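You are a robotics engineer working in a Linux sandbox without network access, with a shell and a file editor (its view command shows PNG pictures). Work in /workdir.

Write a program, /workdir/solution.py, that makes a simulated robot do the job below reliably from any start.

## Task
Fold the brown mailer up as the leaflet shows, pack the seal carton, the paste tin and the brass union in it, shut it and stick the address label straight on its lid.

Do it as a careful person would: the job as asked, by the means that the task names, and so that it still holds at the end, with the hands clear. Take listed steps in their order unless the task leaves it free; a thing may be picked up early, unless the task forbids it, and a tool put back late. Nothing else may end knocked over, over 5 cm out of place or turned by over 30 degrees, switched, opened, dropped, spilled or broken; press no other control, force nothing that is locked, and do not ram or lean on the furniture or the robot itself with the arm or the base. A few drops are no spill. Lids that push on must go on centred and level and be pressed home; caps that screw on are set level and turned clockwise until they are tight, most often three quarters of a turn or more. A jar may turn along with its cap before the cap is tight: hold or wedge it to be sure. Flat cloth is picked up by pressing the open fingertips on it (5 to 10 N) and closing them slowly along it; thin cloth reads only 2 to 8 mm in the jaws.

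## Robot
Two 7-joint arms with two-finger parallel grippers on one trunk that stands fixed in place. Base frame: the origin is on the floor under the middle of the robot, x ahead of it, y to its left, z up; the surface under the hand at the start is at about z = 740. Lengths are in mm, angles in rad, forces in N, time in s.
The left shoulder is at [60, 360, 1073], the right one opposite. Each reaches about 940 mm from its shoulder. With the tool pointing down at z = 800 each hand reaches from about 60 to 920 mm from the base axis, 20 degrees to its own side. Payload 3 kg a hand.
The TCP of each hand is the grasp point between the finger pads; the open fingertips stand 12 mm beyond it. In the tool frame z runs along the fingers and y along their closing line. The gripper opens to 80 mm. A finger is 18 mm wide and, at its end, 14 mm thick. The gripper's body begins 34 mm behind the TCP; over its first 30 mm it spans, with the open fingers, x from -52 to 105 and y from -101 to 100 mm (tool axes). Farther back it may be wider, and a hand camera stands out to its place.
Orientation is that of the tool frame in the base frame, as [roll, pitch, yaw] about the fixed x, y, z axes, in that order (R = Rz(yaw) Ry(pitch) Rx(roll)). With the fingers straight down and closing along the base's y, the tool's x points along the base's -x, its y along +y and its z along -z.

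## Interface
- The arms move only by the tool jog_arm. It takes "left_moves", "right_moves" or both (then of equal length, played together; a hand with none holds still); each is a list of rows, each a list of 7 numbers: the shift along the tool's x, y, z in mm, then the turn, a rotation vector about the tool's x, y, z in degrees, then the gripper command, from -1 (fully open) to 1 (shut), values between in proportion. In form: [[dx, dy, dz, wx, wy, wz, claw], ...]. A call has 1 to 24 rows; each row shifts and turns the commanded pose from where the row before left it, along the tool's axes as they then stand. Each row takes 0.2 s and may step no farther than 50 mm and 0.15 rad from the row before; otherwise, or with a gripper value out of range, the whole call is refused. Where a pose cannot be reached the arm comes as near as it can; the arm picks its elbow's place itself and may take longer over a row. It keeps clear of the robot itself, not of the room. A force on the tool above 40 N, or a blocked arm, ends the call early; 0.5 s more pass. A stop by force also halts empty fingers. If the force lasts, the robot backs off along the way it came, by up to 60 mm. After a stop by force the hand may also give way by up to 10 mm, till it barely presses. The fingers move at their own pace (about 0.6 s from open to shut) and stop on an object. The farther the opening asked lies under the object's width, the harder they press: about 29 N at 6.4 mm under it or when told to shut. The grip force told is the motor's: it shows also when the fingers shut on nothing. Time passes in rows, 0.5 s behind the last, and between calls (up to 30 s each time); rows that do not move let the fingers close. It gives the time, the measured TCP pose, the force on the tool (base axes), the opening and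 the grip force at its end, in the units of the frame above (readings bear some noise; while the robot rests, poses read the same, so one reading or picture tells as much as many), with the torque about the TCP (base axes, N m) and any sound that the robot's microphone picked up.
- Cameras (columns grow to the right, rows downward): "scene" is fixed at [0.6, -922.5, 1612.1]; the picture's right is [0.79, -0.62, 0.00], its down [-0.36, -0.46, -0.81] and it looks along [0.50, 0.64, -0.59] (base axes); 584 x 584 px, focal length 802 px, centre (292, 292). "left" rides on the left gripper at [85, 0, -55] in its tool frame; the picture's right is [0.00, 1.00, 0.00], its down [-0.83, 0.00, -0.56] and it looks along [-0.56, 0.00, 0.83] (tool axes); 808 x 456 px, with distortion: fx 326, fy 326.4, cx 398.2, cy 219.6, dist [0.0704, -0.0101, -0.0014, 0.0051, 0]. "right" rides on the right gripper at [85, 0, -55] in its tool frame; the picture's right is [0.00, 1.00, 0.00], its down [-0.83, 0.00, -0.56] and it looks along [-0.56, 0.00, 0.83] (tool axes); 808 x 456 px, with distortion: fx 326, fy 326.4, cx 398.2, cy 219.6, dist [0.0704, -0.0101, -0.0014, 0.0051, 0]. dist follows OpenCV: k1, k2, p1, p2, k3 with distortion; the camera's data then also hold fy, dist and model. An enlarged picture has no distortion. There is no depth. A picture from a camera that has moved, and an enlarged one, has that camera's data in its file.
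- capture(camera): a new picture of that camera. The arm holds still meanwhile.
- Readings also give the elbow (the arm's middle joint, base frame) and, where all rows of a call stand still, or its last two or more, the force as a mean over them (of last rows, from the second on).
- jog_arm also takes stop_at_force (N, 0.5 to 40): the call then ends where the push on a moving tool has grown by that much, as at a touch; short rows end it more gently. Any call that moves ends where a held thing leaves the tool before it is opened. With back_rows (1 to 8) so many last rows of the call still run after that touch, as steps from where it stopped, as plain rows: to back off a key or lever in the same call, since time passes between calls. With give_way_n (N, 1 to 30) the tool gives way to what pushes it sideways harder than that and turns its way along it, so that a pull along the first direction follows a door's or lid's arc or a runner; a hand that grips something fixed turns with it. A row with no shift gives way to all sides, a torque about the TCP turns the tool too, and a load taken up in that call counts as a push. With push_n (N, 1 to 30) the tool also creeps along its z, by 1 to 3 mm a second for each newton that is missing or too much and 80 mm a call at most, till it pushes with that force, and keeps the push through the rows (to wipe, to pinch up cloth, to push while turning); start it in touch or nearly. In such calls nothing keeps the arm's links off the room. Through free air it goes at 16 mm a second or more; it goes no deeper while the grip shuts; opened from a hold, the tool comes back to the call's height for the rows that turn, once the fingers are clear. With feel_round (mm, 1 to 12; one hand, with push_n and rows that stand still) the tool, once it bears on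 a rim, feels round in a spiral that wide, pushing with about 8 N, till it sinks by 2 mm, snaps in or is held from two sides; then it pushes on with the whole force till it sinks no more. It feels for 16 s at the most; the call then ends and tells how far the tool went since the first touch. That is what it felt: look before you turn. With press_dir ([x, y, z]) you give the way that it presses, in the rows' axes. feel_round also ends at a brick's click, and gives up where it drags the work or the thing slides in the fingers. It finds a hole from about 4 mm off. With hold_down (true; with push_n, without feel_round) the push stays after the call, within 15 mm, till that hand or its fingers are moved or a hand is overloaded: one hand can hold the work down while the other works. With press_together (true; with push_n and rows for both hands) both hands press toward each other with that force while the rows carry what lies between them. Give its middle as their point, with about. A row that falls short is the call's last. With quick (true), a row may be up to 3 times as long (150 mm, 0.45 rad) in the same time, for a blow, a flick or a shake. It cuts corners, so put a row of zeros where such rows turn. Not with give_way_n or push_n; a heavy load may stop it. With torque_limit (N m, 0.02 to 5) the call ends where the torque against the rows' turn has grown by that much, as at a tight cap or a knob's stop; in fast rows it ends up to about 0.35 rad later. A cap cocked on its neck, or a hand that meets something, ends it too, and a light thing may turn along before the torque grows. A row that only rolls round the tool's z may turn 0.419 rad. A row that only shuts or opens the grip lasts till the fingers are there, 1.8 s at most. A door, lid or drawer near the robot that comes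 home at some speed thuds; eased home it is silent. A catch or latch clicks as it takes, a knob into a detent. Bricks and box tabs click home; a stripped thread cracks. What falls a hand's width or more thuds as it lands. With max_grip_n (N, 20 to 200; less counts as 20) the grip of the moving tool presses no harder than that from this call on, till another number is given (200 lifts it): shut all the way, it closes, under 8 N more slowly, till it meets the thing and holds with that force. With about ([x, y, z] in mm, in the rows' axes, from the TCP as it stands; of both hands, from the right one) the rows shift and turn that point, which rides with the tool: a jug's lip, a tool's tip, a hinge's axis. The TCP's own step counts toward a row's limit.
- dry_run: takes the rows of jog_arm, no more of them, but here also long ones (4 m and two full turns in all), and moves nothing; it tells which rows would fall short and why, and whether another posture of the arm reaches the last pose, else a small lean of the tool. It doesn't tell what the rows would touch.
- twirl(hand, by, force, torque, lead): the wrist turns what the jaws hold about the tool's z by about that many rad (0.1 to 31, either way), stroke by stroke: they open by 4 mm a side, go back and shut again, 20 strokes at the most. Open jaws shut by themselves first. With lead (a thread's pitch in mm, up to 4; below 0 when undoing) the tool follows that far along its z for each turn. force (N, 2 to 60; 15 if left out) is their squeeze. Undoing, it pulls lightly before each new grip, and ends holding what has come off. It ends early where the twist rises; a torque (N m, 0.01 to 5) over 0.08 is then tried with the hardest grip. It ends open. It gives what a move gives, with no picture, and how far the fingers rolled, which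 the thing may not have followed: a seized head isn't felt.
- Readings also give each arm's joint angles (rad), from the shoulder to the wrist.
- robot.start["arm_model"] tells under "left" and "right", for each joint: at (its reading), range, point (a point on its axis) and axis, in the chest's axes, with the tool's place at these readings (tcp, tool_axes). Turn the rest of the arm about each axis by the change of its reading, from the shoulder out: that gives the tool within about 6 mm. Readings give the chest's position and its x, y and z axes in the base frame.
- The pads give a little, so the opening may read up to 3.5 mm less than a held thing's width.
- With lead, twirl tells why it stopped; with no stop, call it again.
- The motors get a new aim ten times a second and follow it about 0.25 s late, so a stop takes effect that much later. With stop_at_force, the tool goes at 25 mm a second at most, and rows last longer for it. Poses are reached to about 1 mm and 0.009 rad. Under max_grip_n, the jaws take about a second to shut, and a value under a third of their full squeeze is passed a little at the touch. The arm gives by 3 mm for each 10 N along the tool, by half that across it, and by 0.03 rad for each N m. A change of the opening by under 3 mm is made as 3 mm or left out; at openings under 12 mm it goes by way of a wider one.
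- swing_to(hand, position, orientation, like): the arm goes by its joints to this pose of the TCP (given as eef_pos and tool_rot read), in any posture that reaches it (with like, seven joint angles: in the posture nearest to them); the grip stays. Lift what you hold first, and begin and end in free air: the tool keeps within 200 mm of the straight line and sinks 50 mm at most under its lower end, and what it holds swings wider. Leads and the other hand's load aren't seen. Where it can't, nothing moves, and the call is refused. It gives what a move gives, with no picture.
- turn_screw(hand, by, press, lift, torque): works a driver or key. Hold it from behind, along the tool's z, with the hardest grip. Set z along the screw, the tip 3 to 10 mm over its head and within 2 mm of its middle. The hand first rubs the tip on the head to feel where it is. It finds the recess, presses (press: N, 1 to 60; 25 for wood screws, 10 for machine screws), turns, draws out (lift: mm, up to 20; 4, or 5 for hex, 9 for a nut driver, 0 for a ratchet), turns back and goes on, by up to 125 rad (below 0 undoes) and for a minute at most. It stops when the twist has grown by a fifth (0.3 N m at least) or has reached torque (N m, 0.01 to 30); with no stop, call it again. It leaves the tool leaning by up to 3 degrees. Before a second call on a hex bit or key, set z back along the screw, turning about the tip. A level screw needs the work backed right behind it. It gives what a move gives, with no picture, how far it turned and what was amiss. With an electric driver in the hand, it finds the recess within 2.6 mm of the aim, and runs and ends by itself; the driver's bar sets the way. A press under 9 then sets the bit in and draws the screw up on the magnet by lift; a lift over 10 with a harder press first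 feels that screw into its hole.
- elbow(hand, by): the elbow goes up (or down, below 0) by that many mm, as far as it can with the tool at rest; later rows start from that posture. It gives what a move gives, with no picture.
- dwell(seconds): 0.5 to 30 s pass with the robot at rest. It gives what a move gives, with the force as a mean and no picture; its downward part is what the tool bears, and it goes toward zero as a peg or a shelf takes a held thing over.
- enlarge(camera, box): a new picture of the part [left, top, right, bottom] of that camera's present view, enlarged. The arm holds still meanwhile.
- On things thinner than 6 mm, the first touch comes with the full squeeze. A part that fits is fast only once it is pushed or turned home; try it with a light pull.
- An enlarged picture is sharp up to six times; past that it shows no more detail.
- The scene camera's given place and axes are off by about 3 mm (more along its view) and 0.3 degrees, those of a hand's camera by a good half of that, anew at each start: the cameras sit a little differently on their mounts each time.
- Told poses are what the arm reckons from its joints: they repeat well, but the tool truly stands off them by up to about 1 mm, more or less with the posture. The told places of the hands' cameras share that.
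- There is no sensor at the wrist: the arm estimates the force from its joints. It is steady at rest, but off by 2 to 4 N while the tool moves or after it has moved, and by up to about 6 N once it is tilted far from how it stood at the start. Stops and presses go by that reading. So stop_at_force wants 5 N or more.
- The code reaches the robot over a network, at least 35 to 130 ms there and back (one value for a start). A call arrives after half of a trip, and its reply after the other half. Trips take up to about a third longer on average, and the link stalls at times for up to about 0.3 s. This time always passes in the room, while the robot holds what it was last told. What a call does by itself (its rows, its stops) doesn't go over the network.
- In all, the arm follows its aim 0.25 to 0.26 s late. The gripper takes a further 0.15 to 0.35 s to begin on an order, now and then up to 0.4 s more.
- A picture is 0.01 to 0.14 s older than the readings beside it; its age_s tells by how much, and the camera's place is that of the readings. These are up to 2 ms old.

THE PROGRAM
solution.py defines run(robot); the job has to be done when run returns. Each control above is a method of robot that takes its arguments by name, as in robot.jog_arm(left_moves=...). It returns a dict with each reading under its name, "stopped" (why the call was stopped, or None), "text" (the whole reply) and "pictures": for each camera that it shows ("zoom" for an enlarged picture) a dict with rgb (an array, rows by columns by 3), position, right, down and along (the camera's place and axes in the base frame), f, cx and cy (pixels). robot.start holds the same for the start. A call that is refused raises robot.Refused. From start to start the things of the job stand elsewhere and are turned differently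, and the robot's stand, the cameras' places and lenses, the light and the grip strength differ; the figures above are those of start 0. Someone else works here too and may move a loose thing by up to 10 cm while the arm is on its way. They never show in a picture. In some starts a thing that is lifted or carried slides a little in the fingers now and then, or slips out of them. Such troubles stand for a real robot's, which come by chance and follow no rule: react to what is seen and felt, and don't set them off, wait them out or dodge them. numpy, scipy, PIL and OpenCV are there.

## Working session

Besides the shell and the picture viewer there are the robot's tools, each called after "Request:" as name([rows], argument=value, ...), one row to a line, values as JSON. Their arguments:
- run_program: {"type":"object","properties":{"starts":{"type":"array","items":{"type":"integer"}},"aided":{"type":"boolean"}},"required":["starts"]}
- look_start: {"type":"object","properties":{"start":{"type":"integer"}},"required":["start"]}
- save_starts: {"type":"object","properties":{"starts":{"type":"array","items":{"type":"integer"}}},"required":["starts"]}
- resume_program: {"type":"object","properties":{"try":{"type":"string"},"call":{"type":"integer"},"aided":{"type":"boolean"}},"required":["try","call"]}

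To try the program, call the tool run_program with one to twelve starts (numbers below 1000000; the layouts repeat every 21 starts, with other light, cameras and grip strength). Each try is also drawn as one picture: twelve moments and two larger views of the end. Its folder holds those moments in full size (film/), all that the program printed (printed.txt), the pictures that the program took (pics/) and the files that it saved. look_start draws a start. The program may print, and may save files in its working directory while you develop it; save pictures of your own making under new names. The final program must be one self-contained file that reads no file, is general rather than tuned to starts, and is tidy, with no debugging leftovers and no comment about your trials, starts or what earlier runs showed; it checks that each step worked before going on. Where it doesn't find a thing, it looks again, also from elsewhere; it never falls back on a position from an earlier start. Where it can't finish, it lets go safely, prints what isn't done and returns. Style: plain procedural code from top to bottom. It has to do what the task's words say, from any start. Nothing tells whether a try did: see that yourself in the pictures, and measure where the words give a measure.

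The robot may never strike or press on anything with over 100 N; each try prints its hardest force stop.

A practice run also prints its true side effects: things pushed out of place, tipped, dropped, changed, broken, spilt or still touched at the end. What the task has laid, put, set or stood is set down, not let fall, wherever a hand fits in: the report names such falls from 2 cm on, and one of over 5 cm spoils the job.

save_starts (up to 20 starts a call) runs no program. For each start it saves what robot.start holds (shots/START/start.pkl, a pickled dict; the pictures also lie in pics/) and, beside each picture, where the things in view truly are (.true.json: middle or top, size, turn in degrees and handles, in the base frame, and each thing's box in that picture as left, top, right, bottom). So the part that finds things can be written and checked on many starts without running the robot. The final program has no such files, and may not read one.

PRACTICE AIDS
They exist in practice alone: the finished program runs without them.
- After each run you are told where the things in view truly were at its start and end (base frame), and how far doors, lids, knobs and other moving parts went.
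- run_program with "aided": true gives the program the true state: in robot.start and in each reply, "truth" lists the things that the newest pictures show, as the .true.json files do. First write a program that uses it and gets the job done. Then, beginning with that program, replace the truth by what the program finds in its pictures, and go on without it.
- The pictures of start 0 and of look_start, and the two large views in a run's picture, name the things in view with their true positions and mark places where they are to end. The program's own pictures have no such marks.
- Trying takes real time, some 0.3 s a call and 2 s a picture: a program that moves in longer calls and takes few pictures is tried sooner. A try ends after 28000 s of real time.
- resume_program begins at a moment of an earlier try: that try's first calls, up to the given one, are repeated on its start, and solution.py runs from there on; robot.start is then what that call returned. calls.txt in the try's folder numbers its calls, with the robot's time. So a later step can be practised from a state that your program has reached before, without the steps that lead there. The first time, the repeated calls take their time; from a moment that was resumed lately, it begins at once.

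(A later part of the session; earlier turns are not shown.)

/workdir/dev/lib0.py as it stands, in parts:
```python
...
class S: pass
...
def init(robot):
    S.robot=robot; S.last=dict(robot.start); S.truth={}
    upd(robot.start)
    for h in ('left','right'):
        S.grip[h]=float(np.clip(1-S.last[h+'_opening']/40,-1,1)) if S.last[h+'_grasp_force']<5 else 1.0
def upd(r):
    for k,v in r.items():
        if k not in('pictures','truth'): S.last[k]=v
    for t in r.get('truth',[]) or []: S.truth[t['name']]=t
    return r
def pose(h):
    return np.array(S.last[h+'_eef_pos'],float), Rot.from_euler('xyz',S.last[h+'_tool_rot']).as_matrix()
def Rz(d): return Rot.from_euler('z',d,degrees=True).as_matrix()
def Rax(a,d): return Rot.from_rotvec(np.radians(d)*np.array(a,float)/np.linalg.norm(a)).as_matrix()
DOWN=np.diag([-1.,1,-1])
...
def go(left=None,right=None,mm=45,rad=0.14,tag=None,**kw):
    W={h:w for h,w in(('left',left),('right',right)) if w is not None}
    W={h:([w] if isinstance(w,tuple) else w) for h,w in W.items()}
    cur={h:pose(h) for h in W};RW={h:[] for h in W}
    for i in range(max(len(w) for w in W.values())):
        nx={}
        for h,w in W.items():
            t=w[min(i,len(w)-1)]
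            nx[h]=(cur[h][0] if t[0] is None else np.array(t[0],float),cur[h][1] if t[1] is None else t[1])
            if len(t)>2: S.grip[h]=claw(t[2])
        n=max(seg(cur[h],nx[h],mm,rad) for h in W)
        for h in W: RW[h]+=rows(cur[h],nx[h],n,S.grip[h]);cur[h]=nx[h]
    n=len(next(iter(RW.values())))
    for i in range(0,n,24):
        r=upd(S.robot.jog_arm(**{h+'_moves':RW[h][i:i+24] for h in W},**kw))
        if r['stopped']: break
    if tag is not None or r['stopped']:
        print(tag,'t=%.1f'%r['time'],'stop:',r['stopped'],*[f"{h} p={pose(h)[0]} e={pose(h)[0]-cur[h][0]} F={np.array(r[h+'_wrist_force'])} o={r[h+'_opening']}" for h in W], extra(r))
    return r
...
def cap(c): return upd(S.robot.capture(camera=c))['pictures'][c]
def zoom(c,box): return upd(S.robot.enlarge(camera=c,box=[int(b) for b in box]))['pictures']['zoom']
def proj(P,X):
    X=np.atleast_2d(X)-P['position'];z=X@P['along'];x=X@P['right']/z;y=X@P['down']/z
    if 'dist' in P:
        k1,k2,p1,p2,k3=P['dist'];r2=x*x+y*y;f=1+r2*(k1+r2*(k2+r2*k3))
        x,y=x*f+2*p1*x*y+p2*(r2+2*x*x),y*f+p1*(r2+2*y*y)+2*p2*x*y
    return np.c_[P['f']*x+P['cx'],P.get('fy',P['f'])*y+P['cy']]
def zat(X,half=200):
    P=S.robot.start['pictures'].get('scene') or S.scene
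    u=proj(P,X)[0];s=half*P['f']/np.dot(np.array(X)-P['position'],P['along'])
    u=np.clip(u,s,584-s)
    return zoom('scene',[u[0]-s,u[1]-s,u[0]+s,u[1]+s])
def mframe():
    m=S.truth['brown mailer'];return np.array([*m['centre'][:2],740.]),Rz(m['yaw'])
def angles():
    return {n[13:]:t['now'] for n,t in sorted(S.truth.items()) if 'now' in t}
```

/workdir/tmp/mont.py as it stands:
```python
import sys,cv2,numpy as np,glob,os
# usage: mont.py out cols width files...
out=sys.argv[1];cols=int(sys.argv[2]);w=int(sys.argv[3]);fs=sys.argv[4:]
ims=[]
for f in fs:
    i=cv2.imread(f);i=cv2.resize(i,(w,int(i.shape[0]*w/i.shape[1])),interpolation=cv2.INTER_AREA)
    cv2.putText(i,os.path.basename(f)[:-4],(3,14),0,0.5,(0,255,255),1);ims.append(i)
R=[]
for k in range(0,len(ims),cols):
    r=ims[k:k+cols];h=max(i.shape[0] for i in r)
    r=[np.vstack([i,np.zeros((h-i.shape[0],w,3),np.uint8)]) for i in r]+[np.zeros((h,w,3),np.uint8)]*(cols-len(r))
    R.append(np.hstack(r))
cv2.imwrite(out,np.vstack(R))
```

View /workdir/tmp/a.png

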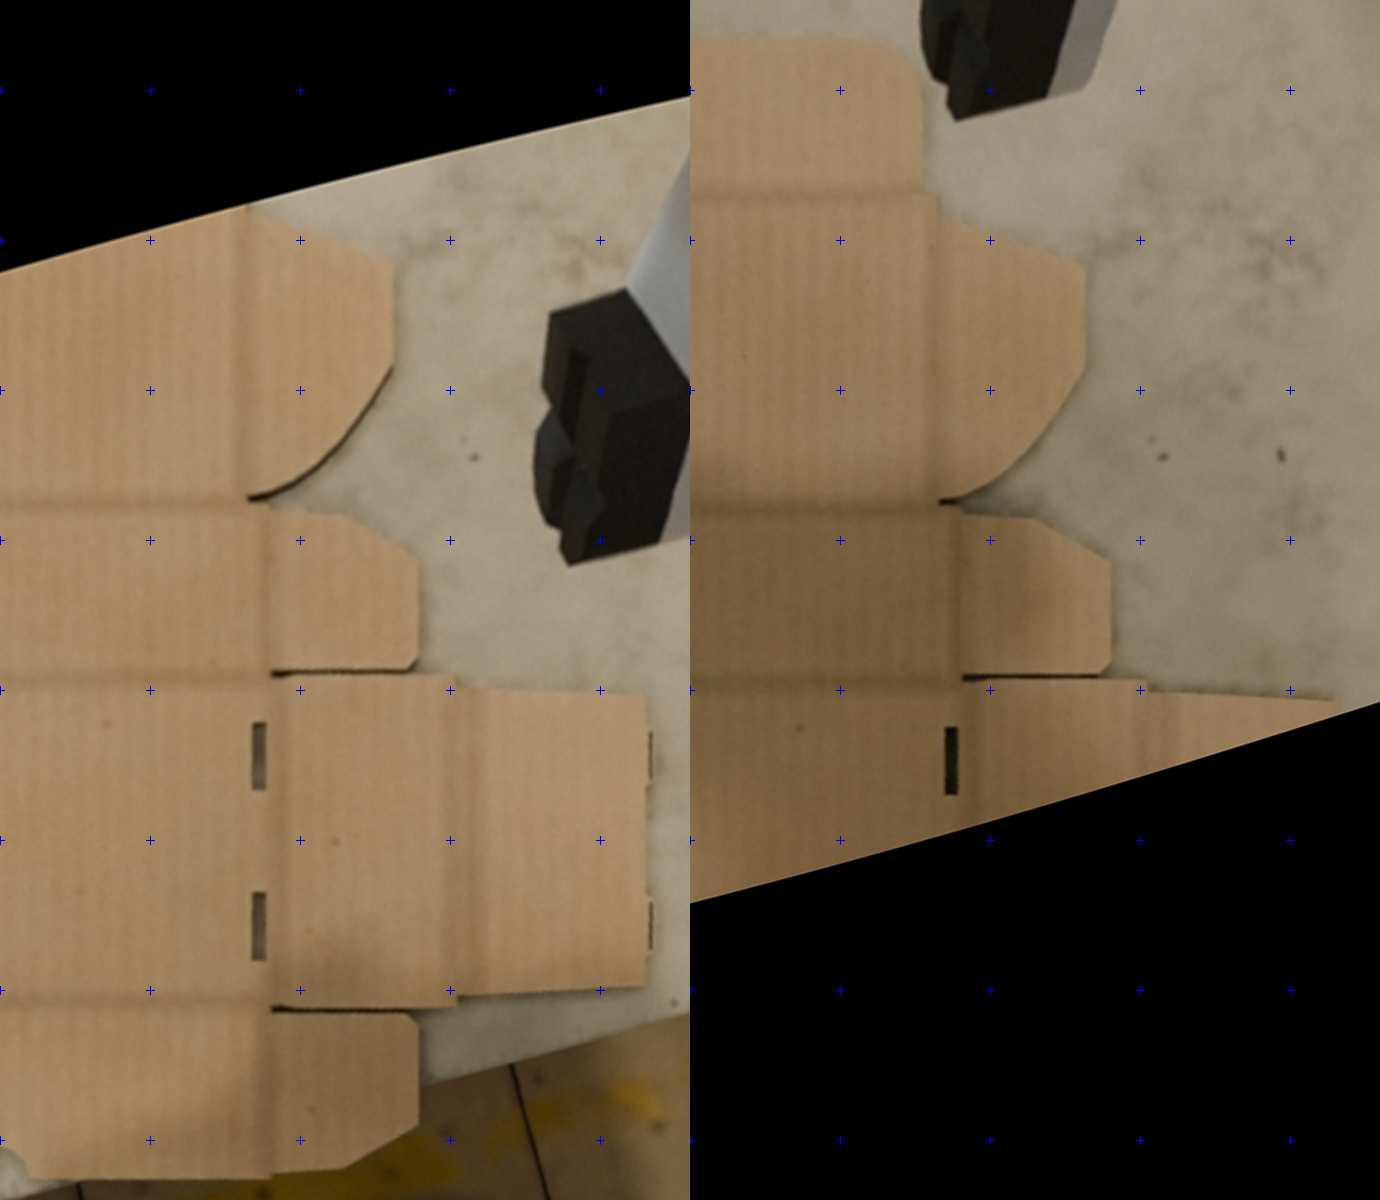

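```bash
cd /workdir; cat >> dev/lib0.py <<'EOF'
def A(tag=''):
    print('   ',tag,{k.replace('right','R').replace('left','L'):v for k,v in angles().items() if abs(v)>0.5}, 'M',S.truth['brown mailer']['centre'],S.truth['brown mailer']['yaw'],S.truth['brown mailer'].get('tilt'))
def toolR(xdir,lean=0,ldir=None):
    x=np.array([xdir[0],xdir[1],0.]);x/=np.linalg.norm(x);z=np.array([0,0,-1.]);R=np.c_[x,np.cross(z,x),z]
    if lean:
        d=x if ldir is None else np.array([ldir[0],ldir[1],0.])
        R=Rax(np.cross([0,0,1],d),lean)@R
    return R
EOF
cat > dev/e2.py <<'EOF'
def run(robot):
    init(robot)
    c,M=mframe()
    W=lambda x,y,z: c+M@[x,y,z]
    RL=toolR(M@[-1,0,0],15);RR=toolR(M@[1,0,0])
    go(left=(W(-50,0,100),RL,0),right=(W(226,0,100),RR,0),tag='a')
    go(left=(W(-50,0,25),RL,0),right=(W(230,0,25),RR,0),tag='a')
    go(left=(W(-50,0,14),RL,0),right=(W(230,0,11.5),RR,0),tag='b',mm=5)
    zat(W(100,0,30),200);A()
    go(right=(W(215+9-1,0,11.5),RR,0),tag='c',mm=2);A()
    L=122
    for ph in (5,10,20,30,45,60,75,90):
        r=L-1-min(ph,30)/30*3
        a=np.radians(ph)
        go(right=(W(93+9+r*np.cos(a),0,11.5+r*np.sin(a)-min(ph,30)/3),RR,0),tag=ph,mm=5);A()
        if ph in(10,45,90): zat(W(100,0,30),200);A()
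    go(right=(W(200,0,140),RR,0),tag='rel',mm=20);A()
    zat(W(100,0,30),200);A()
    upd(robot.dwell(seconds=5));A()
    upd(robot.dwell(seconds=20));A()
EOF
cat dev/lib0.py dev/e2.py > solution.py
```

```text
(no output)
```

Request:
run_program(starts=[3], aided=true)

```text
start 3: the program ran to its end; ended at 49 s after 20 calls; force stops 0; side effects: spk mailer is still touched; picture: runs/005_start3/film.png
truly, at the start (base frame, mm): brown mailer middle [544.0, 76.0, 741.0], turned -105.0 degrees; seal carton middle [654.0, 337.0, 748.0], turned -101.0 degrees; brown mailer inside top [548.0, 75.0, 743.0], turned -105.0 degrees; paste tin middle [854.0, 174.0, 748.0], turned -145.0 degrees; brass union middle [805.0, 246.0, 748.0], turned 155.0 degrees; address label middle [738.0, -307.0, 815.0], turned -84.0 degrees; brown mailer left inner wall middle [593.0, 256.0, 741.0], turned to 0.0 degrees (shut 90.0, open 0.0); brown mailer left wall top middle [585.0, 225.0, 741.0], turned to 0.0 degrees (shut 90.0, open 0.0); brown mailer left front ear middle [496.0, 207.0, 741.0], turned to -0.0 degrees (shut 90.0, open 0.0); brown mailer left outer wall middle [576.0, 194.0, 741.0], turned to -0.0 degrees (shut 90.0, open 0.0); brown mailer right inner wall middle [494.0, -104.0, 741.0], turned to 0.0 degrees (shut 90.0, open 0.0); brown mailer right wall top middle [503.0, -73.0, 741.0], turned to 0.0 degrees (shut 90.0, open 0.0); brown mailer right outer wall middle [511.0, -42.0, 741.0], turned to -0.0 degrees (shut 90.0, open 0.0); brown mailer left back ear middle [652.0, 164.0, 741.0], turned to 0.0 degrees (shut 90.0, open 0.0); brown mailer right back ear middle [592.0, -55.0, 741.0], turned to 0.0 degrees (shut 90.0, open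 0.0); brown mailer right front ear middle [435.0, -12.0, 741.0], turned to -0.0 degrees (shut 90.0, open 0.0)
truly, at the end (base frame, mm): brown mailer middle [545.0, 77.0, 741.0], turned -106.0 degrees; seal carton middle [654.0, 337.0, 748.0], turned -101.0 degrees; brown mailer inside top [549.0, 76.0, 743.0], turned -106.0 degrees; paste tin middle [854.0, 174.0, 748.0], turned -145.0 degrees; brass union middle [805.0, 246.0, 748.0], turned 155.0 degrees; address label middle [738.0, -307.0, 815.0], turned -84.0 degrees; brown mailer left outer wall middle [578.0, 195.0, 742.0], turned to 0.0 degrees (shut 90.0, open 0.0); brown mailer back wall middle [624.0, 54.0, 741.0], turned to -0.0 degrees (shut 90.0, open 0.0); brown mailer front wall middle [466.0, 99.0, 742.0], turned to 0.0 degrees (shut 90.0, open 0.0); brown mailer left back ear middle [653.0, 164.0, 742.0], turned to 0.0 degrees (shut 90.0, open 0.0); brown mailer left front ear middle [497.0, 208.0, 742.0], turned to 0.0 degrees (shut 90.0, open 0.0); brown mailer left wall top middle [586.0, 226.0, 742.0], turned to -0.0 degrees (shut 90.0, open 0.0); brown mailer left inner wall middle [595.0, 256.0, 742.0], turned to -0.0 degrees (shut 90.0, open 0.0); brown mailer right inner wall middle [495.0, -103.0, 743.0], turned to 0.1 degrees (shut 90.0, open 0.0); brown mailer right wall top middle [503.0, -73.0, 742.0], turned to 0.2 degrees (shut 90.0, open 0.0); brown mailer right outer wall middle [512.0, -41.0, 742.0], turned to 0.9 degrees (shut 90.0, open 0.0)
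truly, parts that move: brown mailer left inner wall turns from 90 (shut) to 0 (open) degrees: 0 at the start, 0 to 0 on the way, -0 at the end; brown mailer left wall top turns from 90 (shut) to 0 (open) degrees: 0 at the start, 0 to 0 on the way, -0 at the end; brown mailer left front ear turns from 90 (shut) to 0 (open) degrees: -0 at the start, -0 to -0 on the way, 0 at the end; brown mailer left outer wall turns from 90 (shut) to 0 (open) degrees: -0 at the start, -0 to -0 on the way, 0 at the end; brown mailer right inner wall turns from 90 (shut) to 0 (open) degrees: 0 at the start, 0 to 0.1 on the way, 0.1 at the end; brown mailer right wall top turns from 90 (shut) to 0 (open) degrees: 0 at the start, 0 to 0.2 on the way, 0.2 at the end; brown mailer right outer wall turns from 90 (shut) to 0 (open) degrees: -0 at the start, -0 to 1.1 on the way, 0.9 at the end; brown mailer left back ear turns from 90 (shut) to 0 (open) degrees: 0 at the start, 0 to 0 on the way, 0 at the end
a t=3.4 stop: None left p=[557.2 124.4 839.7] e=[ 0.3  0.1 -0.3] F=[-0.3  0.2 -0.5] o=0.0 right p=[ 485.6 -142.1  839.6] e=[ 0.1  0.2 -0.4] F=[ 0.6 -2.1  0.7] o=0.0 []
a t=4.4 stop: None left p=[556.  124.5 765.2] e=[-0.9  0.2  0.2] F=[-0.4 -0.2  1.4] o=0.0 right p=[ 484.7 -146.1  765.6] e=[0.2 0.1 0.6] F=[-0.8 -2.1  1.5] o=0.0 []
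b t=5.6 stop: None left p=[557.9 124.4 756.9] e=[1.  0.1 2.9] F=[-3.3  0.8  8.4] o=0.0 right p=[ 484.1 -146.6  752.3] e=[-0.4 -0.4  0.8] F=[-2.4 -2.6  3.1] o=0.0 []
     {} M [544.0, 76.0, 741.0] -105.0 0
c t=7.2 stop: None right p=[ 486.3 -139.8  752.5] e=[ 0.  -0.4  1. ] F=[-3.7 -5.9  7.4] o=0.0 []
     {} M [544.0, 76.0, 741.0] -105.0 0
5 t=8.2 stop: None right p=[ 486.5 -138.4  757.3] e=[-0.   0.1 -3. ] F=[-0.2 -4.2  1. ] o=0.0 []
     {'R outer wall': 1.1} M [545.0, 77.0, 741.0] -106.0 0
10 t=9.4 stop: None right p=[ 487.1 -135.8  769.8] e=[0.1 0.9 0.8] F=[ 1.1 -2.   0.8] o=0.0 []
     {'R outer wall': 0.9} M [545.0, 77.0, 741.0] -106.0 0
     {'R outer wall': 0.9} M [545.0, 77.0, 741.0] -106.0 0
20 t=10.9 stop: None right p=[ 488.2 -130.8  785. ] e=[-0.5 -0.3 -0.5] F=[ 1.4 -3.3  0.6] o=0.0 []
     {'R outer wall': 0.9} M [545.0, 77.0, 741.0] -106.0 0
30 t=12.4 stop: None right p=[ 491.5 -121.6  801.5] e=[ 0.3 -0.4  1. ] F=[ 0.4 -4.1  1.1] o=0.0 []
     {'R outer wall': 0.9} M [545.0, 77.0, 741.0] -106.0 0
45 t=14.4 stop: None right p=[ 496.1 -102.6  824.4] e=[ 0.1  0.5 -0.5] F=[ 0.4 -1.1  0.6] o=0.0 []
     {'R outer wall': 0.9} M [545.0, 77.0, 741.0] -106.0 0
     {'R outer wall': 0.9} M [545.0, 77.0, 741.0] -106.0 0
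60 t=16.5 stop: None right p=[501.9 -79.8 843.6] e=[-0.4 -0.3 -0.1] F=[-1.  -0.2 -0.4] o=0.0 []
     {'R outer wall': 0.9} M [545.0, 77.0, 741.0] -106.0 0
75 t=18.5 stop: None right p=[509.7 -51.8 855.4] e=[ 0.   0.2 -0.1] F=[ 0.2 -3.   1.2] o=0.0 []
     {'R outer wall': 0.9} M [545.0, 77.0, 741.0] -106.0 0
90 t=20.5 stop: None right p=[518.1 -23.2 860.3] e=[ 0.5 -0.7  0.8] F=[-0.7 -2.6 -1.1] o=0.0 []
     {'R outer wall': 0.9} M [545.0, 77.0, 741.0] -106.0 0
     {'R outer wall': 0.9} M [545.0, 77.0, 741.0] -106.0 0
rel t=22.2 stop: None right p=[ 491.8 -116.8  880.4] e=[-0.4  0.4  0.4] F=[-0.3 -1.6 -1.5] o=0.0 []
     {'R outer wall': 0.9} M [545.0, 77.0, 741.0] -106.0 0
     {'R outer wall': 0.9} M [545.0, 77.0, 741.0] -106.0 0
     {'R outer wall': 0.9} M [545.0, 77.0, 741.0] -106.0 0
     {'R outer wall': 0.9} M [545.0, 77.0, 741.0] -106.0 0
```

```bash
cd /workdir; python3 - <<'EOF'
s=open('dev/lib0.py').read()
s=s.replace("""    for h in ('left','right'):
        S.grip[h]""","""    S.cmd={h:pose(h) for h in('left','right')}
    for h in ('left','right'):
        S.grip[h]""")
s=s.replace("cur={h:pose(h) for h in W}","cur={h:S.cmd[h] for h in W}")
s=s.replace("""        if r['stopped']: break
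""","""        if r['stopped']: break
    for h in W: S.cmd[h]=pose(h) if r['stopped'] else cur[h]
""")
open('dev/lib0.py','w').write(s)
EOF
cat > dev/e2.py <<'EOF'
def run(robot):
    init(robot)
    c,M=mframe()
    W=lambda x,y,z: c+M@[x,y,z]
    RL=toolR(M@[-1,0,0],15);RR=toolR(M@[1,0,0])
    go(left=(W(-50,0,100),RL,60),right=(W(226,0,100),RR,0),tag='a')
    go(left=(W(-50,0,25),RL),right=(W(230,0,25),RR,0),tag='a')
    go(left=(W(-50,0,13.5),RL),right=(W(230,0,12),RR,0),tag='b',mm=5)
    cap('scene')
    go(right=(W(215+9-1.5,0,12),RR,0),tag='c',mm=2);A()
    L=122
    for ph in (2,5,10,20,30,45,60,75,90):
        r=L-1.5-min(ph,10)/10*4
        a=np.radians(ph)
        go(right=(W(93+9+r*np.cos(a),0,12+r*np.sin(a)-np.clip(ph-10,0,30)/3),RR,0),tag=ph,mm=5);A()
        if ph in(10,45,90): zat(W(100,0,30),200);A()
    go(right=(W(200,0,140),RR,0),tag='rel',mm=20);A()
    zat(W(100,0,30),200);A()
    upd(robot.dwell(seconds=5));A()
    upd(robot.dwell(seconds=20));A()
EOF
cat dev/lib0.py dev/e2.py > solution.py
```

```text
(no output)
```

Request:
run_program(starts=[3], aided=true)

```text
start 3: the program ran to its end; ended at 50 s after 21 calls; force stops 0; side effects: spk mailer is still touched; picture: runs/006_start3/film.png
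truly, at the start (base frame, mm): brown mailer middle [544.0, 76.0, 741.0], turned -105.0 degrees; seal carton middle [654.0, 337.0, 748.0], turned -101.0 degrees; brown mailer inside top [548.0, 75.0, 743.0], turned -105.0 degrees; paste tin middle [854.0, 174.0, 748.0], turned -145.0 degrees; brass union middle [805.0, 246.0, 748.0], turned 155.0 degrees; address label middle [738.0, -307.0, 815.0], turned -84.0 degrees; brown mailer left inner wall middle [593.0, 256.0, 741.0], turned to 0.0 degrees (shut 90.0, open 0.0); brown mailer left wall top middle [585.0, 225.0, 741.0], turned to 0.0 degrees (shut 90.0, open 0.0); brown mailer left front ear middle [496.0, 207.0, 741.0], turned to -0.0 degrees (shut 90.0, open 0.0); brown mailer left outer wall middle [576.0, 194.0, 741.0], turned to -0.0 degrees (shut 90.0, open 0.0); brown mailer right inner wall middle [494.0, -104.0, 741.0], turned to 0.0 degrees (shut 90.0, open 0.0); brown mailer right wall top middle [503.0, -73.0, 741.0], turned to 0.0 degrees (shut 90.0, open 0.0); brown mailer right outer wall middle [511.0, -42.0, 741.0], turned to -0.0 degrees (shut 90.0, open 0.0); brown mailer left back ear middle [652.0, 164.0, 741.0], turned to 0.0 degrees (shut 90.0, open 0.0); brown mailer right back ear middle [592.0, -55.0, 741.0], turned to 0.0 degrees (shut 90.0, open 0.0); brown mailer right front ear middle [435.0, -12.0, 741.0], turned to -0.0 degrees (shut 90.0, open 0.0)
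truly, at the end (base frame, mm): brown mailer middle [545.0, 77.0, 741.0], turned -105.0 degrees; seal carton middle [654.0, 337.0, 748.0], turned -101.0 degrees; brown mailer inside top [548.0, 76.0, 743.0], turned -105.0 degrees; paste tin middle [854.0, 174.0, 748.0], turned -145.0 degrees; brass union middle [805.0, 246.0, 748.0], turned 155.0 degrees; address label middle [738.0, -307.0, 815.0], turned -84.0 degrees; brown mailer left outer wall middle [577.0, 195.0, 742.0], turned to 0.0 degrees (shut 90.0, open 0.0); brown mailer back wall middle [624.0, 55.0, 741.0], turned to -0.0 degrees (shut 90.0, open 0.0); brown mailer front wall middle [465.0, 99.0, 742.0], turned to 0.0 degrees (shut 90.0, open 0.0); brown mailer left back ear middle [653.0, 164.0, 742.0], turned to 0.0 degrees (shut 90.0, open 0.0); brown mailer left front ear middle [496.0, 208.0, 742.0], turned to 0.0 degrees (shut 90.0, open 0.0); brown mailer left wall top middle [586.0, 226.0, 742.0], turned to -0.0 degrees (shut 90.0, open 0.0); brown mailer left inner wall middle [594.0, 257.0, 742.0], turned to -0.0 degrees (shut 90.0, open 0.0); brown mailer right inner wall middle [495.0, -103.0, 743.0], turned to 0.3 degrees (shut 90.0, open 0.0); brown mailer right wall top middle [503.0, -73.0, 742.0], turned to 0.5 degrees (shut 90.0, open 0.0); brown mailer right outer wall middle [512.0, -41.0, 742.0], turned to 0.9 degrees (shut 90.0, open 0.0)
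truly, parts that move: brown mailer left inner wall turns from 90 (shut) to 0 (open) degrees: 0 at the start, 0 to 0 on the way, -0 at the end; brown mailer left wall top turns from 90 (shut) to 0 (open) degrees: 0 at the start, 0 to 0 on the way, -0 at the end; brown mailer left front ear turns from 90 (shut) to 0 (open) degrees: -0 at the start, -0 to -0 on the way, 0 at the end; brown mailer left outer wall turns from 90 (shut) to 0 (open) degrees: -0 at the start, -0 to -0 on the way, 0 at the end; brown mailer right inner wall turns from 90 (shut) to 0 (open) degrees: 0 at the start, 0 to 0.3 on the way, 0.3 at the end; brown mailer right wall top turns from 90 (shut) to 0 (open) degrees: 0 at the start, 0 to 0.5 on the way, 0.5 at the end; brown mailer right outer wall turns from 90 (shut) to 0 (open) degrees: -0 at the start, -0 to 1.1 on the way, 0.9 at the end; brown mailer left back ear turns from 90 (shut) to 0 (open) degrees: 0 at the start, 0 to 0 on the way, 0 at the end
0.5] F=[-0.4  0.2 -0.6] o=60.1 right p=[ 485.2 -142.1  839.7] e=[-0.3  0.2 -0.3] F=[ 0.7 -2.2  0.9] o=0.0 []
a t=4.4 stop: None left p=[556.9 124.7 764.1] e=[-0.   0.4 -0.9] F=[-0.4 -0.2  1.2] o=60.1 right p=[ 484.1 -146.1  764.6] e=[-0.4  0.1 -0.4] F=[-0.9 -2.3  1.3] o=0.0 []
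b t=5.6 stop: None left p=[557.6 124.6 756.7] e=[0.7 0.3 3.2] F=[-3.3  0.8 10.1] o=60.5 right p=[ 484.8 -146.1  752.5] e=[0.3 0.1 0.5] F=[-2.4 -1.3 -0.4] o=0.0 []
c t=7.2 stop: None right p=[ 486.1 -139.1  752.3] e=[-0.3 -0.2  0.3] F=[-2.1 -4.   3.6] o=0.0 []
     {} M [544.0, 76.0, 741.0] -105.0 0
2 t=8.0 stop: None right p=[ 486.7 -138.7  755.7] e=[ 0.1 -0.6 -0.5] F=[-1.9 -3.6  1.3] o=0.0 []
     {'R outer wall': 1.1} M [544.0, 76.0, 741.0] -105.0 0
5 t=9.0 stop: None right p=[ 486.5 -136.3  762.3] e=[-0.5  0.3 -0. ] F=[ 0.4 -3.2  2.3] o=0.0 []
     {'R outer wall': 0.9} M [544.0, 77.0, 741.0] -105.0 0
10 t=10.2 stop: None right p=[ 487.7 -133.   771.7] e=[-0.2  0.3 -0.5] F=[-1.3 -2.3 -0.8] o=0.0 []
     {'R outer wall': 0.9} M [544.0, 77.0, 741.0] -105.0 0
     {'R outer wall': 0.9} M [544.0, 77.0, 741.0] -105.0 0
20 t=11.7 stop: None right p=[ 488.8 -127.8  789. ] e=[-0.5  0.5  0.5] F=[-0.5 -2.7 -0.5] o=0.0 []
     {'R outer wall': 0.9} M [544.0, 77.0, 741.0] -105.0 0
30 t=13.1 stop: None right p=[ 491.3 -120.   804.3] e=[-0.2 -0.   0.7] F=[ 1.5 -0.4 -1.2] o=0.0 []
     {'R outer wall': 0.9} M [544.0, 77.0, 741.0] -105.0 0
45 t=14.9 stop: None right p=[ 495.7 -101.6  825.2] e=[-0.6  0.5  0.8] F=[-1.  -2.   0.6] o=0.0 []
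     {'R outer wall': 0.9} M [544.0, 77.0, 741.0] -105.0 0
     {'R outer wall': 0.9} M [544.0, 77.0, 741.0] -105.0 0
60 t=17.1 stop: None right p=[502.3 -79.1 843.1] e=[-0.2 -0.3  0.2] F=[-1.  -3.2 -1.6] o=0.0 []
     {'R outer wall': 0.9} M [544.0, 77.0, 741.0] -105.0 0
75 t=19.1 stop: None right p=[509.6 -51.7 855. ] e=[-0.2 -0.1  0.5] F=[-0.5 -1.7 -0.7] o=0.0 []
     {'R outer wall': 0.9} M [545.0, 77.0, 741.0] -105.0 0
90 t=21.2 stop: None right p=[517.2 -22.5 859.1] e=[-0.4  0.   0.6] F=[-0.3 -2.  -1.3] o=0.0 []
     {'R outer wall': 0.9} M [545.0, 77.0, 741.0] -105.0 0
     {'R outer wall': 0.9} M [545.0, 77.0, 741.0] -105.0 0
rel t=23.1 stop: None right p=[ 492.3 -118.1  881. ] e=[ 0.1 -0.9  1. ] F=[-1.7 -2.9  1.2] o=0.0 []
     {'R outer wall': 0.9} M [545.0, 77.0, 741.0] -105.0 0
     {'R outer wall': 0.9} M [545.0, 77.0, 741.0] -105.0 0
     {'R outer wall': 0.9} M [545.0, 77.0, 741.0] -105.0 0
     {'R outer wall': 0.9} M [545.0, 77.0, 741.0] -105.0 0
```

```bash
cd /workdir; cat > dev/e1.py <<'EOF'
def run(robot):
    init(robot)
    go(right=((560,-200,1000),DOWN),left=((620,200,1000),DOWN),tag='r')
    R=Rz(90)@Rax([0,1,0],-56)@DOWN
    go(right=((620,100,925),R),tag='r')
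    def z(X,s):
        P=cap('right');u=proj(P,X)[0];k=s*326/np.dot(X-P['position'],P['along'])
        zoom('right',[u[0]-k,u[1]-k*0.56,u[0]+k,u[1]+k*0.56])
    P=cap('right');print(P['position'])
    zc=P['position'][2]
    go(left=((620,200,zc+8),DOWN,0),tag='l');z(pose('left')[0],40)
    go(left=((620,200,zc+8),Rz(-90)@DOWN,20),tag='l');z(pose('left')[0],40)
    go(left=((620,200,zc+8),Rz(-45)@DOWN,50),tag='l');z(pose('left')[0],45)
    go(left=((620,200,zc+8),Rz(-90)@DOWN,0),tag='l');z(pose('left')[0],40)
EOF
cat dev/lib0.py dev/e1.py > solution.py
```

```text
(no output)
```

Request:
run_program(starts=[3])

```text
start 3: the program ran to its end; ended at 14 s after 15 calls; force stops 0; side effects: none; picture: runs/007_start3/film.png
truly, at the start (base frame, mm): brown mailer middle [544.0, 76.0, 741.0], turned -105.0 degrees; seal carton middle [654.0, 337.0, 748.0], turned -101.0 degrees; brown mailer inside top [548.0, 75.0, 743.0], turned -105.0 degrees; paste tin middle [854.0, 174.0, 748.0], turned -145.0 degrees; brass union middle [805.0, 246.0, 748.0], turned 155.0 degrees; address label middle [738.0, -307.0, 815.0], turned -84.0 degrees; brown mailer left inner wall middle [593.0, 256.0, 741.0], turned to 0.0 degrees (shut 90.0, open 0.0); brown mailer left wall top middle [585.0, 225.0, 741.0], turned to 0.0 degrees (shut 90.0, open 0.0); brown mailer left front ear middle [496.0, 207.0, 741.0], turned to -0.0 degrees (shut 90.0, open 0.0); brown mailer left outer wall middle [576.0, 194.0, 741.0], turned to -0.0 degrees (shut 90.0, open 0.0); brown mailer right inner wall middle [494.0, -104.0, 741.0], turned to 0.0 degrees (shut 90.0, open 0.0); brown mailer right wall top middle [503.0, -73.0, 741.0], turned to 0.0 degrees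 (shut 90.0, open 0.0); brown mailer right outer wall middle [511.0, -42.0, 741.0], turned to -0.0 degrees (shut 90.0, open 0.0); brown mailer left back ear middle [652.0, 164.0, 741.0], turned to 0.0 degrees (shut 90.0, open 0.0); brown mailer right back ear middle [592.0, -55.0, 741.0], turned to 0.0 degrees (shut 90.0, open 0.0); brown mailer right front ear middle [435.0, -12.0, 741.0], turned to -0.0 degrees (shut 90.0, open 0.0)
truly, at the end (base frame, mm): brown mailer middle [544.0, 76.0, 741.0], turned -105.0 degrees; seal carton middle [654.0, 337.0, 748.0], turned -101.0 degrees; brown mailer inside top [548.0, 75.0, 743.0], turned -105.0 degrees; paste tin middle [854.0, 174.0, 748.0], turned -145.0 degrees; brass union middle [805.0, 246.0, 748.0], turned 155.0 degrees; address label middle [738.0, -307.0, 815.0], turned -84.0 degrees; brown mailer left wall top middle [585.0, 225.0, 741.0], turned to 0.0 degrees (shut 90.0, open 0.0); brown mailer left outer wall middle [576.0, 194.0, 741.0], turned to -0.0 degrees (shut 90.0, open 0.0); brown mailer left back ear middle [652.0, 164.0, 741.0], turned to 0.0 degrees (shut 90.0, open 0.0); brown mailer left inner wall middle [593.0, 256.0, 741.0], turned to 0.0 degrees (shut 90.0, open 0.0); brown mailer back wall middle [624.0, 54.0, 741.0], turned to -0.0 degrees (shut 90.0, open 0.0); brown mailer left front ear middle [496.0, 207.0, 741.0], turned to -0.0 degrees (shut 90.0, open 0.0); brown mailer left lid wing middle [729.0, 132.0, 741.0], turned to 0.0 degrees (shut 90.0, open 0.0); brown mailer lid middle [701.0, 33.0, 741.0], turned to -0.0 degrees (shut 90.0, open 0.0); brown mailer front wall middle [465.0, 98.0, 741.0], turned to 0.0 degrees (shut 90.0, open 0.0); brown mailer right back ear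 middle [592.0, -55.0, 741.0], turned to 0.0 degrees (shut 90.0, open 0.0)
truly, parts that move: brown mailer left inner wall turns from 90 (shut) to 0 (open) degrees: 0 at the start, 0 to 0 on the way, 0 at the end; brown mailer left wall top turns from 90 (shut) to 0 (open) degrees: 0 at the start, 0 to 0 on the way, 0 at the end; brown mailer left front ear turns from 90 (shut) to 0 (open) degrees: -0 at the start, -0 to -0 on the way, -0 at the end; brown mailer left outer wall turns from 90 (shut) to 0 (open) degrees: -0 at the start, -0 to -0 on the way, -0 at the end; brown mailer right inner wall turns from 90 (shut) to 0 (open) degrees: 0 at the start, 0 to 0 on the way, 0 at the end; brown mailer right wall top turns from 90 (shut) to 0 (open) degrees: 0 at the start, 0 to 0 on the way, 0 at the end; brown mailer right outer wall turns from 90 (shut) to 0 (open) degrees: -0 at the start, -0 to -0 on the way, -0 at the end; brown mailer left back ear turns from 90 (shut) to 0 (open) degrees: 0 at the start, 0 to 0 on the way, 0 at the end
r t=1.4 stop: None left p=[ 619.7  199.  1000.5] e=[-0.3 -1.   0.5] F=[0.8 0.2 0.7] o=80.0 right p=[ 560.3 -200.4 1000.7] e=[ 0.3 -0.4  0.7] F=[ 1.3 -0.2 -0.2] o=80.0 []
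r t=4.8 stop: None right p=[620.2 100.2 924.4] e=[ 0.2  0.2 -0.6] F=[ 1.7 -1.9  2.5] o=80.0 []
[620.1   7.  885. ]
l t=6.2 stop: None left p=[620.1 200.3 893. ] e=[0.1 0.3 0. ] F=[ 1.2 -0.5  1.4] o=0.0 []
l t=9.5 stop: None left p=[620.1 200.  892.8] e=[ 0.1  0.  -0.2] F=[-1.  -1.1  1.1] o=19.9 []
l t=11.6 stop: None left p=[620.1 199.8 892.7] e=[ 0.1 -0.2 -0.3] F=[ 1.1 -1.8  0.3] o=50.0 []
l t=13.6 stop: None left p=[620.1 200.1 892.5] e=[ 0.1  0.1 -0.5] F=[-0.7  0.8  1.1] o=0.0 []
```

```bash
cd /workdir; python3 tmp/mont.py tmp/a.png 2 600 $(ls runs/007_start3/pics/*zoom.png)
```

```text
(no output)
```

View /workdir/tmp/a.png

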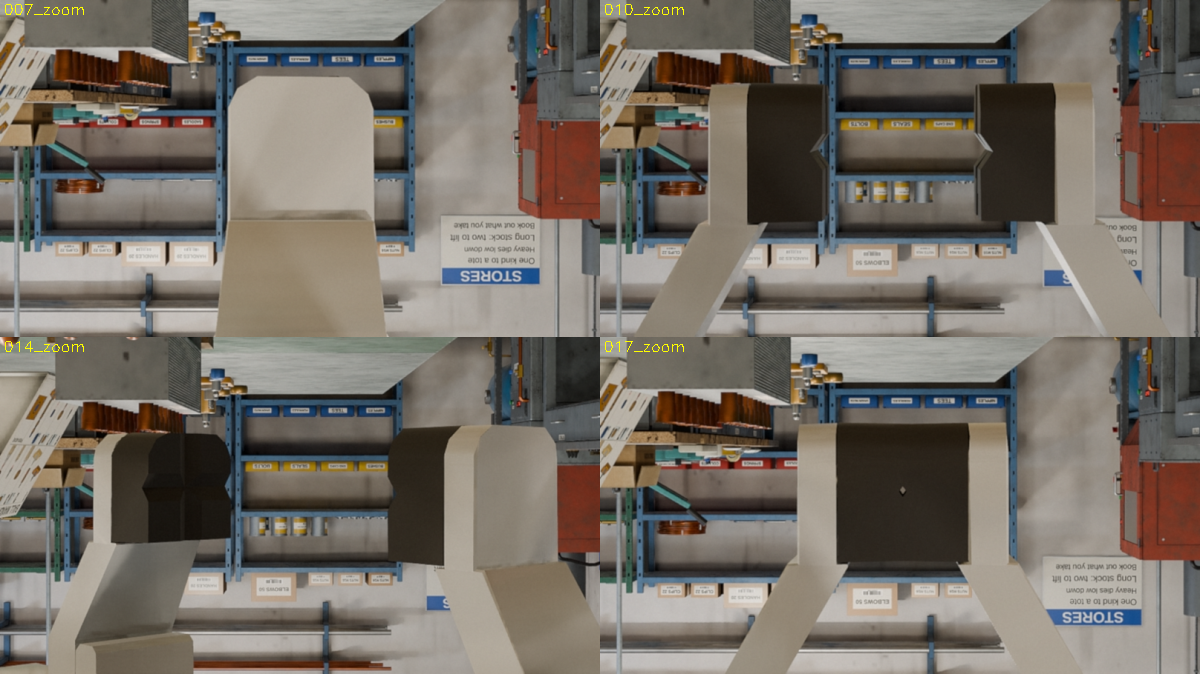

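```bash
cd /workdir; cat > dev/e2.py <<'EOF'
def run(robot):
    init(robot)
    c,M=mframe()
    W=lambda x,y,z: c+M@[x,y,z]
    RL=toolR(M@[-1,0,0],15);RR=toolR(M@[0,-1,0])
    go(left=(W(-50,0,100),RL,60),right=(W(236,0,100),RR,0))
    go(left=(W(-50,0,25),RL),right=(W(236,0,25),RR,0))
    go(left=(W(-50,0,13.5),RL),right=(W(236,0,11.5),RR,0),tag='b',mm=5)
    cap('scene')
    L=122
    for off,op,R in ((14.5,0,RR),(-40*np.cos(0.07),80,Rax(M@[0,1,0],4)@RR)):
        dz=0 if op==0 else 2.8
        go(right=(W(215+off+5,0,40),R,op))
        go(right=(W(215+off+5,0,11.5+dz),R,op),tag='d',mm=10)
        go(right=(W(215+off-1.5,0,11.5+dz),R),tag='c',mm=2);A()
        for ph in (2,5,10,15):
            r=L-1.5-min(ph,10)/10*3
            a=np.radians(ph)
            go(right=(W(93+off+r*np.cos(a),0,11.5+dz+r*np.sin(a)),R),tag=ph,mm=5);A()
        zat(W(170,0,30),120);A()
        if angles()['right outer wall']>5: break
    for ph in (30,45,60,75,90):
        r=L-10;a=np.radians(ph)
        go(right=(W(93+off+r*np.cos(a),0,11.5+dz+r*np.sin(a)),R),tag=ph,mm=10);A()
    zat(W(100,0,30),200);A()
    go(right=(W(200,0,160),R),tag='rel',mm=20);A()
    zat(W(100,0,30),200);A()
    upd(robot.dwell(seconds=5));A()
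    upd(robot.dwell(seconds=20));A()
EOF
cat dev/lib0.py dev/e2.py > solution.py
```

```text
(no output)
```

Request:
run_program(starts=[3], aided=true)

```text
start 3: the program ran to its end; ended at 58 s after 30 calls; force stops 2, the hardest at 40 N; side effects: spk mailer is still touched; picture: runs/008_start3/film.png
truly, at the start (base frame, mm): brown mailer middle [544.0, 76.0, 741.0], turned -105.0 degrees; seal carton middle [654.0, 337.0, 748.0], turned -101.0 degrees; brown mailer inside top [548.0, 75.0, 743.0], turned -105.0 degrees; paste tin middle [854.0, 174.0, 748.0], turned -145.0 degrees; brass union middle [805.0, 246.0, 748.0], turned 155.0 degrees; address label middle [738.0, -307.0, 815.0], turned -84.0 degrees; brown mailer left inner wall middle [593.0, 256.0, 741.0], turned to 0.0 degrees (shut 90.0, open 0.0); brown mailer left wall top middle [585.0, 225.0, 741.0], turned to 0.0 degrees (shut 90.0, open 0.0); brown mailer left front ear middle [496.0, 207.0, 741.0], turned to -0.0 degrees (shut 90.0, open 0.0); brown mailer left outer wall middle [576.0, 194.0, 741.0], turned to -0.0 degrees (shut 90.0, open 0.0); brown mailer right inner wall middle [494.0, -104.0, 741.0], turned to 0.0 degrees (shut 90.0, open 0.0); brown mailer right wall top middle [503.0, -73.0, 741.0], turned to 0.0 degrees (shut 90.0, open 0.0); brown mailer right outer wall middle [511.0, -42.0, 741.0], turned to -0.0 degrees (shut 90.0, open 0.0); brown mailer left back ear middle [652.0, 164.0, 741.0], turned to 0.0 degrees (shut 90.0, open 0.0); brown mailer right back ear middle [592.0, -55.0, 741.0], turned to 0.0 degrees (shut 90.0, open 0.0); brown mailer right front ear middle [435.0, -12.0, 741.0], turned to -0.0 degrees (shut 90.0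, open 0.0)
truly, at the end (base frame, mm): brown mailer middle [545.0, 79.0, 742.0], turned -106.0 degrees; seal carton middle [654.0, 337.0, 748.0], turned -101.0 degrees; brown mailer inside top [549.0, 77.0, 743.0], turned -106.0 degrees; paste tin middle [854.0, 174.0, 748.0], turned -145.0 degrees; brass union middle [805.0, 246.0, 748.0], turned 155.0 degrees; address label middle [738.0, -307.0, 815.0], turned -84.0 degrees; brown mailer left outer wall middle [578.0, 196.0, 742.0], turned to 0.0 degrees (shut 90.0, open 0.0); brown mailer front wall middle [466.0, 101.0, 742.0], turned to 0.0 degrees (shut 90.0, open 0.0); brown mailer back wall middle [625.0, 56.0, 741.0], turned to -0.0 degrees (shut 90.0, open 0.0); brown mailer left back ear middle [654.0, 166.0, 742.0], turned to 0.0 degrees (shut 90.0, open 0.0); brown mailer left front ear middle [497.0, 210.0, 742.0], turned to 0.0 degrees (shut 90.0, open 0.0); brown mailer left wall top middle [587.0, 228.0, 742.0], turned to -0.0 degrees (shut 90.0, open 0.0); brown mailer left inner wall middle [595.0, 258.0, 742.0], turned to -0.0 degrees (shut 90.0, open 0.0); brown mailer right inner wall middle [494.0, -101.0, 743.0], turned to 0.0 degrees (shut 90.0, open 0.0); brown mailer right wall top middle [503.0, -71.0, 742.0], turned to 0.0 degrees (shut 90.0, open 0.0); brown mailer lid middle [702.0, 34.0, 741.0], turned to 0.0 degrees (shut 90.0, open 0.0)
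truly, parts that move: brown mailer left inner wall turns from 90 (shut) to 0 (open) degrees: 0 at the start, 0 to 0 on the way, -0 at the end; brown mailer left wall top turns from 90 (shut) to 0 (open) degrees: 0 at the start, 0 to 0 on the way, -0 at the end; brown mailer left front ear turns from 90 (shut) to 0 (open) degrees: -0 at the start, -0 to -0 on the way, 0 at the end; brown mailer left outer wall turns from 90 (shut) to 0 (open) degrees: -0 at the start, -0 to -0 on the way, 0 at the end; brown mailer right inner wall turns from 90 (shut) to 0 (open) degrees: 0 at the start, 0 to 0 on the way, 0 at the end; brown mailer right wall top turns from 90 (shut) to 0 (open) degrees: 0 at the start, 0 to 0 on the way, 0 at the end; brown mailer right outer wall turns from 90 (shut) to 0 (open) degrees: -0 at the start, -0 to 0.9 on the way, 0.8 at the end; brown mailer left back ear turns from 90 (shut) to 0 (open) degrees: 0 at the start, 0 to 0 on the way, 0 at the end
 1.5] F=[-2.8 -2.6  4.9] o=79.8 ['stops so far: 2, the hardest at 40 N']
c t=18.4 stop: None right p=[499.7 -93.2 755.7] e=[ 0.6 -1.5  1.4] F=[-2.2 -5.7  4.8] o=80.0 ['stops so far: 2, the hardest at 40 N']
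     {'R outer wall': 0.9} M [545.0, 78.0, 742.0] -106.0 0
2 t=19.2 stop: None right p=[499.6 -91.5 758. ] e=[ 0.4 -0.5 -0.5] F=[-1.2 -1.6 -0.3] o=79.8 ['stops so far: 2, the hardest at 40 N']
     {'R outer wall': 0.9} M [545.0, 78.0, 742.0] -106.0 0
5 t=20.2 stop: None right p=[500.  -90.4 764.7] e=[ 0.4 -0.6  0. ] F=[-0.1 -2.3 -1.1] o=79.8 ['stops so far: 2, the hardest at 40 N']
     {'R outer wall': 0.9} M [545.0, 78.0, 742.0] -106.0 0
10 t=21.4 stop: None right p=[500.3 -87.3 775.2] e=[-0.  -0.2  0.5] F=[ 0.  -3.6 -1.7] o=79.8 ['stops so far: 2, the hardest at 40 N']
     {'R outer wall': 0.9} M [545.0, 78.0, 742.0] -106.0 0
15 t=22.6 stop: None right p=[501.5 -85.4 784.3] e=[ 0.6 -0.5 -0.4] F=[-1.3 -1.9  0. ] o=79.8 ['stops so far: 2, the hardest at 40 N']
     {'R outer wall': 0.9} M [545.0, 78.0, 742.0] -106.0 0
     {'R outer wall': 0.9} M [545.0, 78.0, 742.0] -106.0 0
30 t=24.1 stop: None right p=[505.4 -69.4 810.8] e=[ 0.2 -0.4  0.5] F=[-2.5 -1.7  0.6] o=79.8 ['stops so far: 2, the hardest at 40 N']
     {'R outer wall': 0.9} M [545.0, 78.0, 741.0] -106.0 0
45 t=25.4 stop: None right p=[510.1 -51.7 833.8] e=[0.3 0.1 0.3] F=[-0.5 -0.7  0. ] o=79.8 ['stops so far: 2, the hardest at 40 N']
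     {'R outer wall': 0.9} M [545.0, 78.0, 741.0] -106.0 0
60 t=26.6 stop: None right p=[515.7 -29.5 851.5] e=[-0.1 -0.1  0.2] F=[-1.1 -2.  -0.2] o=79.8 ['stops so far: 2, the hardest at 40 N']
     {'R outer wall': 0.9} M [545.0, 78.0, 742.0] -106.0 0
75 t=27.8 stop: None right p=[522.9  -3.8 862.4] e=[ 0.1 -0.5 -0.1] F=[ 0.  -1.8  0.3] o=79.8 ['stops so far: 2, the hardest at 40 N']
     {'R outer wall': 0.8} M [545.0, 78.0, 742.0] -106.0 0
90 t=29.0 stop: None right p=[530.5  24.3 866.6] e=[ 0.2 -0.4  0.3] F=[-1.2 -2.   1.1] o=79.8 ['stops so far: 2, the hardest at 40 N']
     {'R outer wall': 0.8} M [545.0, 78.0, 742.0] -106.0 0
     {'R outer wall': 0.8} M [545.0, 78.0, 742.0] -106.0 0
rel t=31.4 stop: None right p=[ 492.8 -117.6  900.3] e=[ 0.6 -0.4  0.3] F=[-0.7 -2.2  0.1] o=79.8 ['stops so far: 2, the hardest at 40 N']
     {'R outer wall': 0.8} M [545.0, 79.0, 742.0] -106.0 0
     {'R outer wall': 0.8} M [545.0, 79.0, 742.0] -106.0 0
     {'R outer wall': 0.8} M [545.0, 79.0, 742.0] -106.0 0
     {'R outer wall': 0.8} M [545.0, 79.0, 742.0] -106.0 0
```

```bash
cd /workdir; head -22 runs/008_start3/printed.txt | cut -c1-400; python3 tmp/mont.py tmp/a.png 2 500 $(ls runs/008_start3/pics/*zoom.png | head -2)
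```

```text
b t=5.9 stop: stopped in row 3 (right hand): the force on the tool passed its limit at 40 N (the readings are from after the stop); the commanded pose is now the measured one left p=[557.7 124.3 756.9] e=[0.8 0.  3.4] F=[-0.3 -1.1  1.1] o=60.1 right p=[ 483.  -152.8  752.5] e=[ 0.1 -0.8  1. ] F=[ 0.3 -2.9  0.8] o=10.1 ['stops so far: 1, the hardest at 40 N', 'stopped in row 3 (right hand): the for
d t=8.3 stop: stopped in row 3 (right hand): the force on the tool passed its limit at 40 N (the readings are from after the stop); the commanded pose is now the measured one right p=[ 482.5 -151.1  752.5] e=[-0.8 -0.6  1. ] F=[-0.4 -0.4  0.5] o=0.0 ['stops so far: 2, the hardest at 40 N', 'stopped in row 3 (right hand): the force on the tool passed its limit at 40 N (the readings are from after t
c t=9.7 stop: None right p=[ 485.4 -144.4  752.4] e=[ 0.4 -0.2  0.9] F=[-2.4 -5.9  1.8] o=0.0 ['stops so far: 2, the hardest at 40 N']
     {} M [544.0, 76.0, 742.0] -105.0 0
2 t=10.5 stop: None right p=[ 485.5 -143.3  755.3] e=[ 0.3  0.3 -0.4] F=[ 0.  -2.8  1. ] o=0.0 ['stops so far: 2, the hardest at 40 N']
     {'R outer wall': 0.8} M [544.0, 77.0, 742.0] -106.0 0
5 t=11.5 stop: None right p=[ 485.7 -142.6  761.6] e=[ 0.2 -0.3 -0.3] F=[-1.3 -2.9  0.9] o=0.0 ['stops so far: 2, the hardest at 40 N']
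     {'R outer wall': 0.9} M [544.0, 78.0, 742.0] -106.0 0
10 t=12.8 stop: None right p=[ 487.  -140.1  771.9] e=[ 0.8 -0.5 -0. ] F=[ 0.4 -3.3 -0.9] o=0.0 ['stops so far: 2, the hardest at 40 N']
     {'R outer wall': 0.9} M [544.0, 78.0, 742.0] -106.0 0
15 t=14.0 stop: None right p=[ 487.3 -138.   781.5] e=[ 0.5 -0.5 -0.4] F=[-0.9  0.3  0.9] o=0.0 ['stops so far: 2, the hardest at 40 N']
     {'R outer wall': 0.9} M [544.0, 78.0, 742.0] -106.0 0
     {'R outer wall': 0.9} M [544.0, 78.0, 742.0] -106.0 0
d t=16.9 stop: None right p=[497.5 -98.3 755.8] e=[ 0.1 -0.3  1.5] F=[-2.8 -2.6  4.9] o=79.8 ['stops so far: 2, the hardest at 40 N']
c t=18.4 stop: None right p=[499.7 -93.2 755.7] e=[ 0.6 -1.5  1.4] F=[-2.2 -5.7  4.8] o=80.0 ['stops so far: 2, the hardest at 40 N']
     {'R outer wall': 0.9} M [545.0, 78.0, 742.0] -106.0 0
2 t=19.2 stop: None right p=[499.6 -91.5 758. ] e=[ 0.4 -0.5 -0.5] F=[-1.2 -1.6 -0.3] o=79.8 ['stops so far: 2, the hardest at 40 N']
     {'R outer wall': 0.9} M [545.0, 78.0, 742.0] -106.0 0
5 t=20.2 stop: None right p=[500.  -90.4 764.7] e=[ 0.4 -0.6  0. ] F=[-0.1 -2.3 -1.1] o=79.8 ['stops so far: 2, the hardest at 40 N']
     {'R outer wall': 0.9} M [545.0, 78.0, 742.0] -106.0 0
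10 t=21.4 stop: None right p=[500.3 -87.3 775.2] e=[-0.  -0.2  0.5] F=[ 0.  -3.6 -1.7] o=79.8 ['stops so far: 2, the hardest at 40 N']
     {'R outer wall': 0.9} M [545.0, 78.0, 742.0] -106.0 0
```

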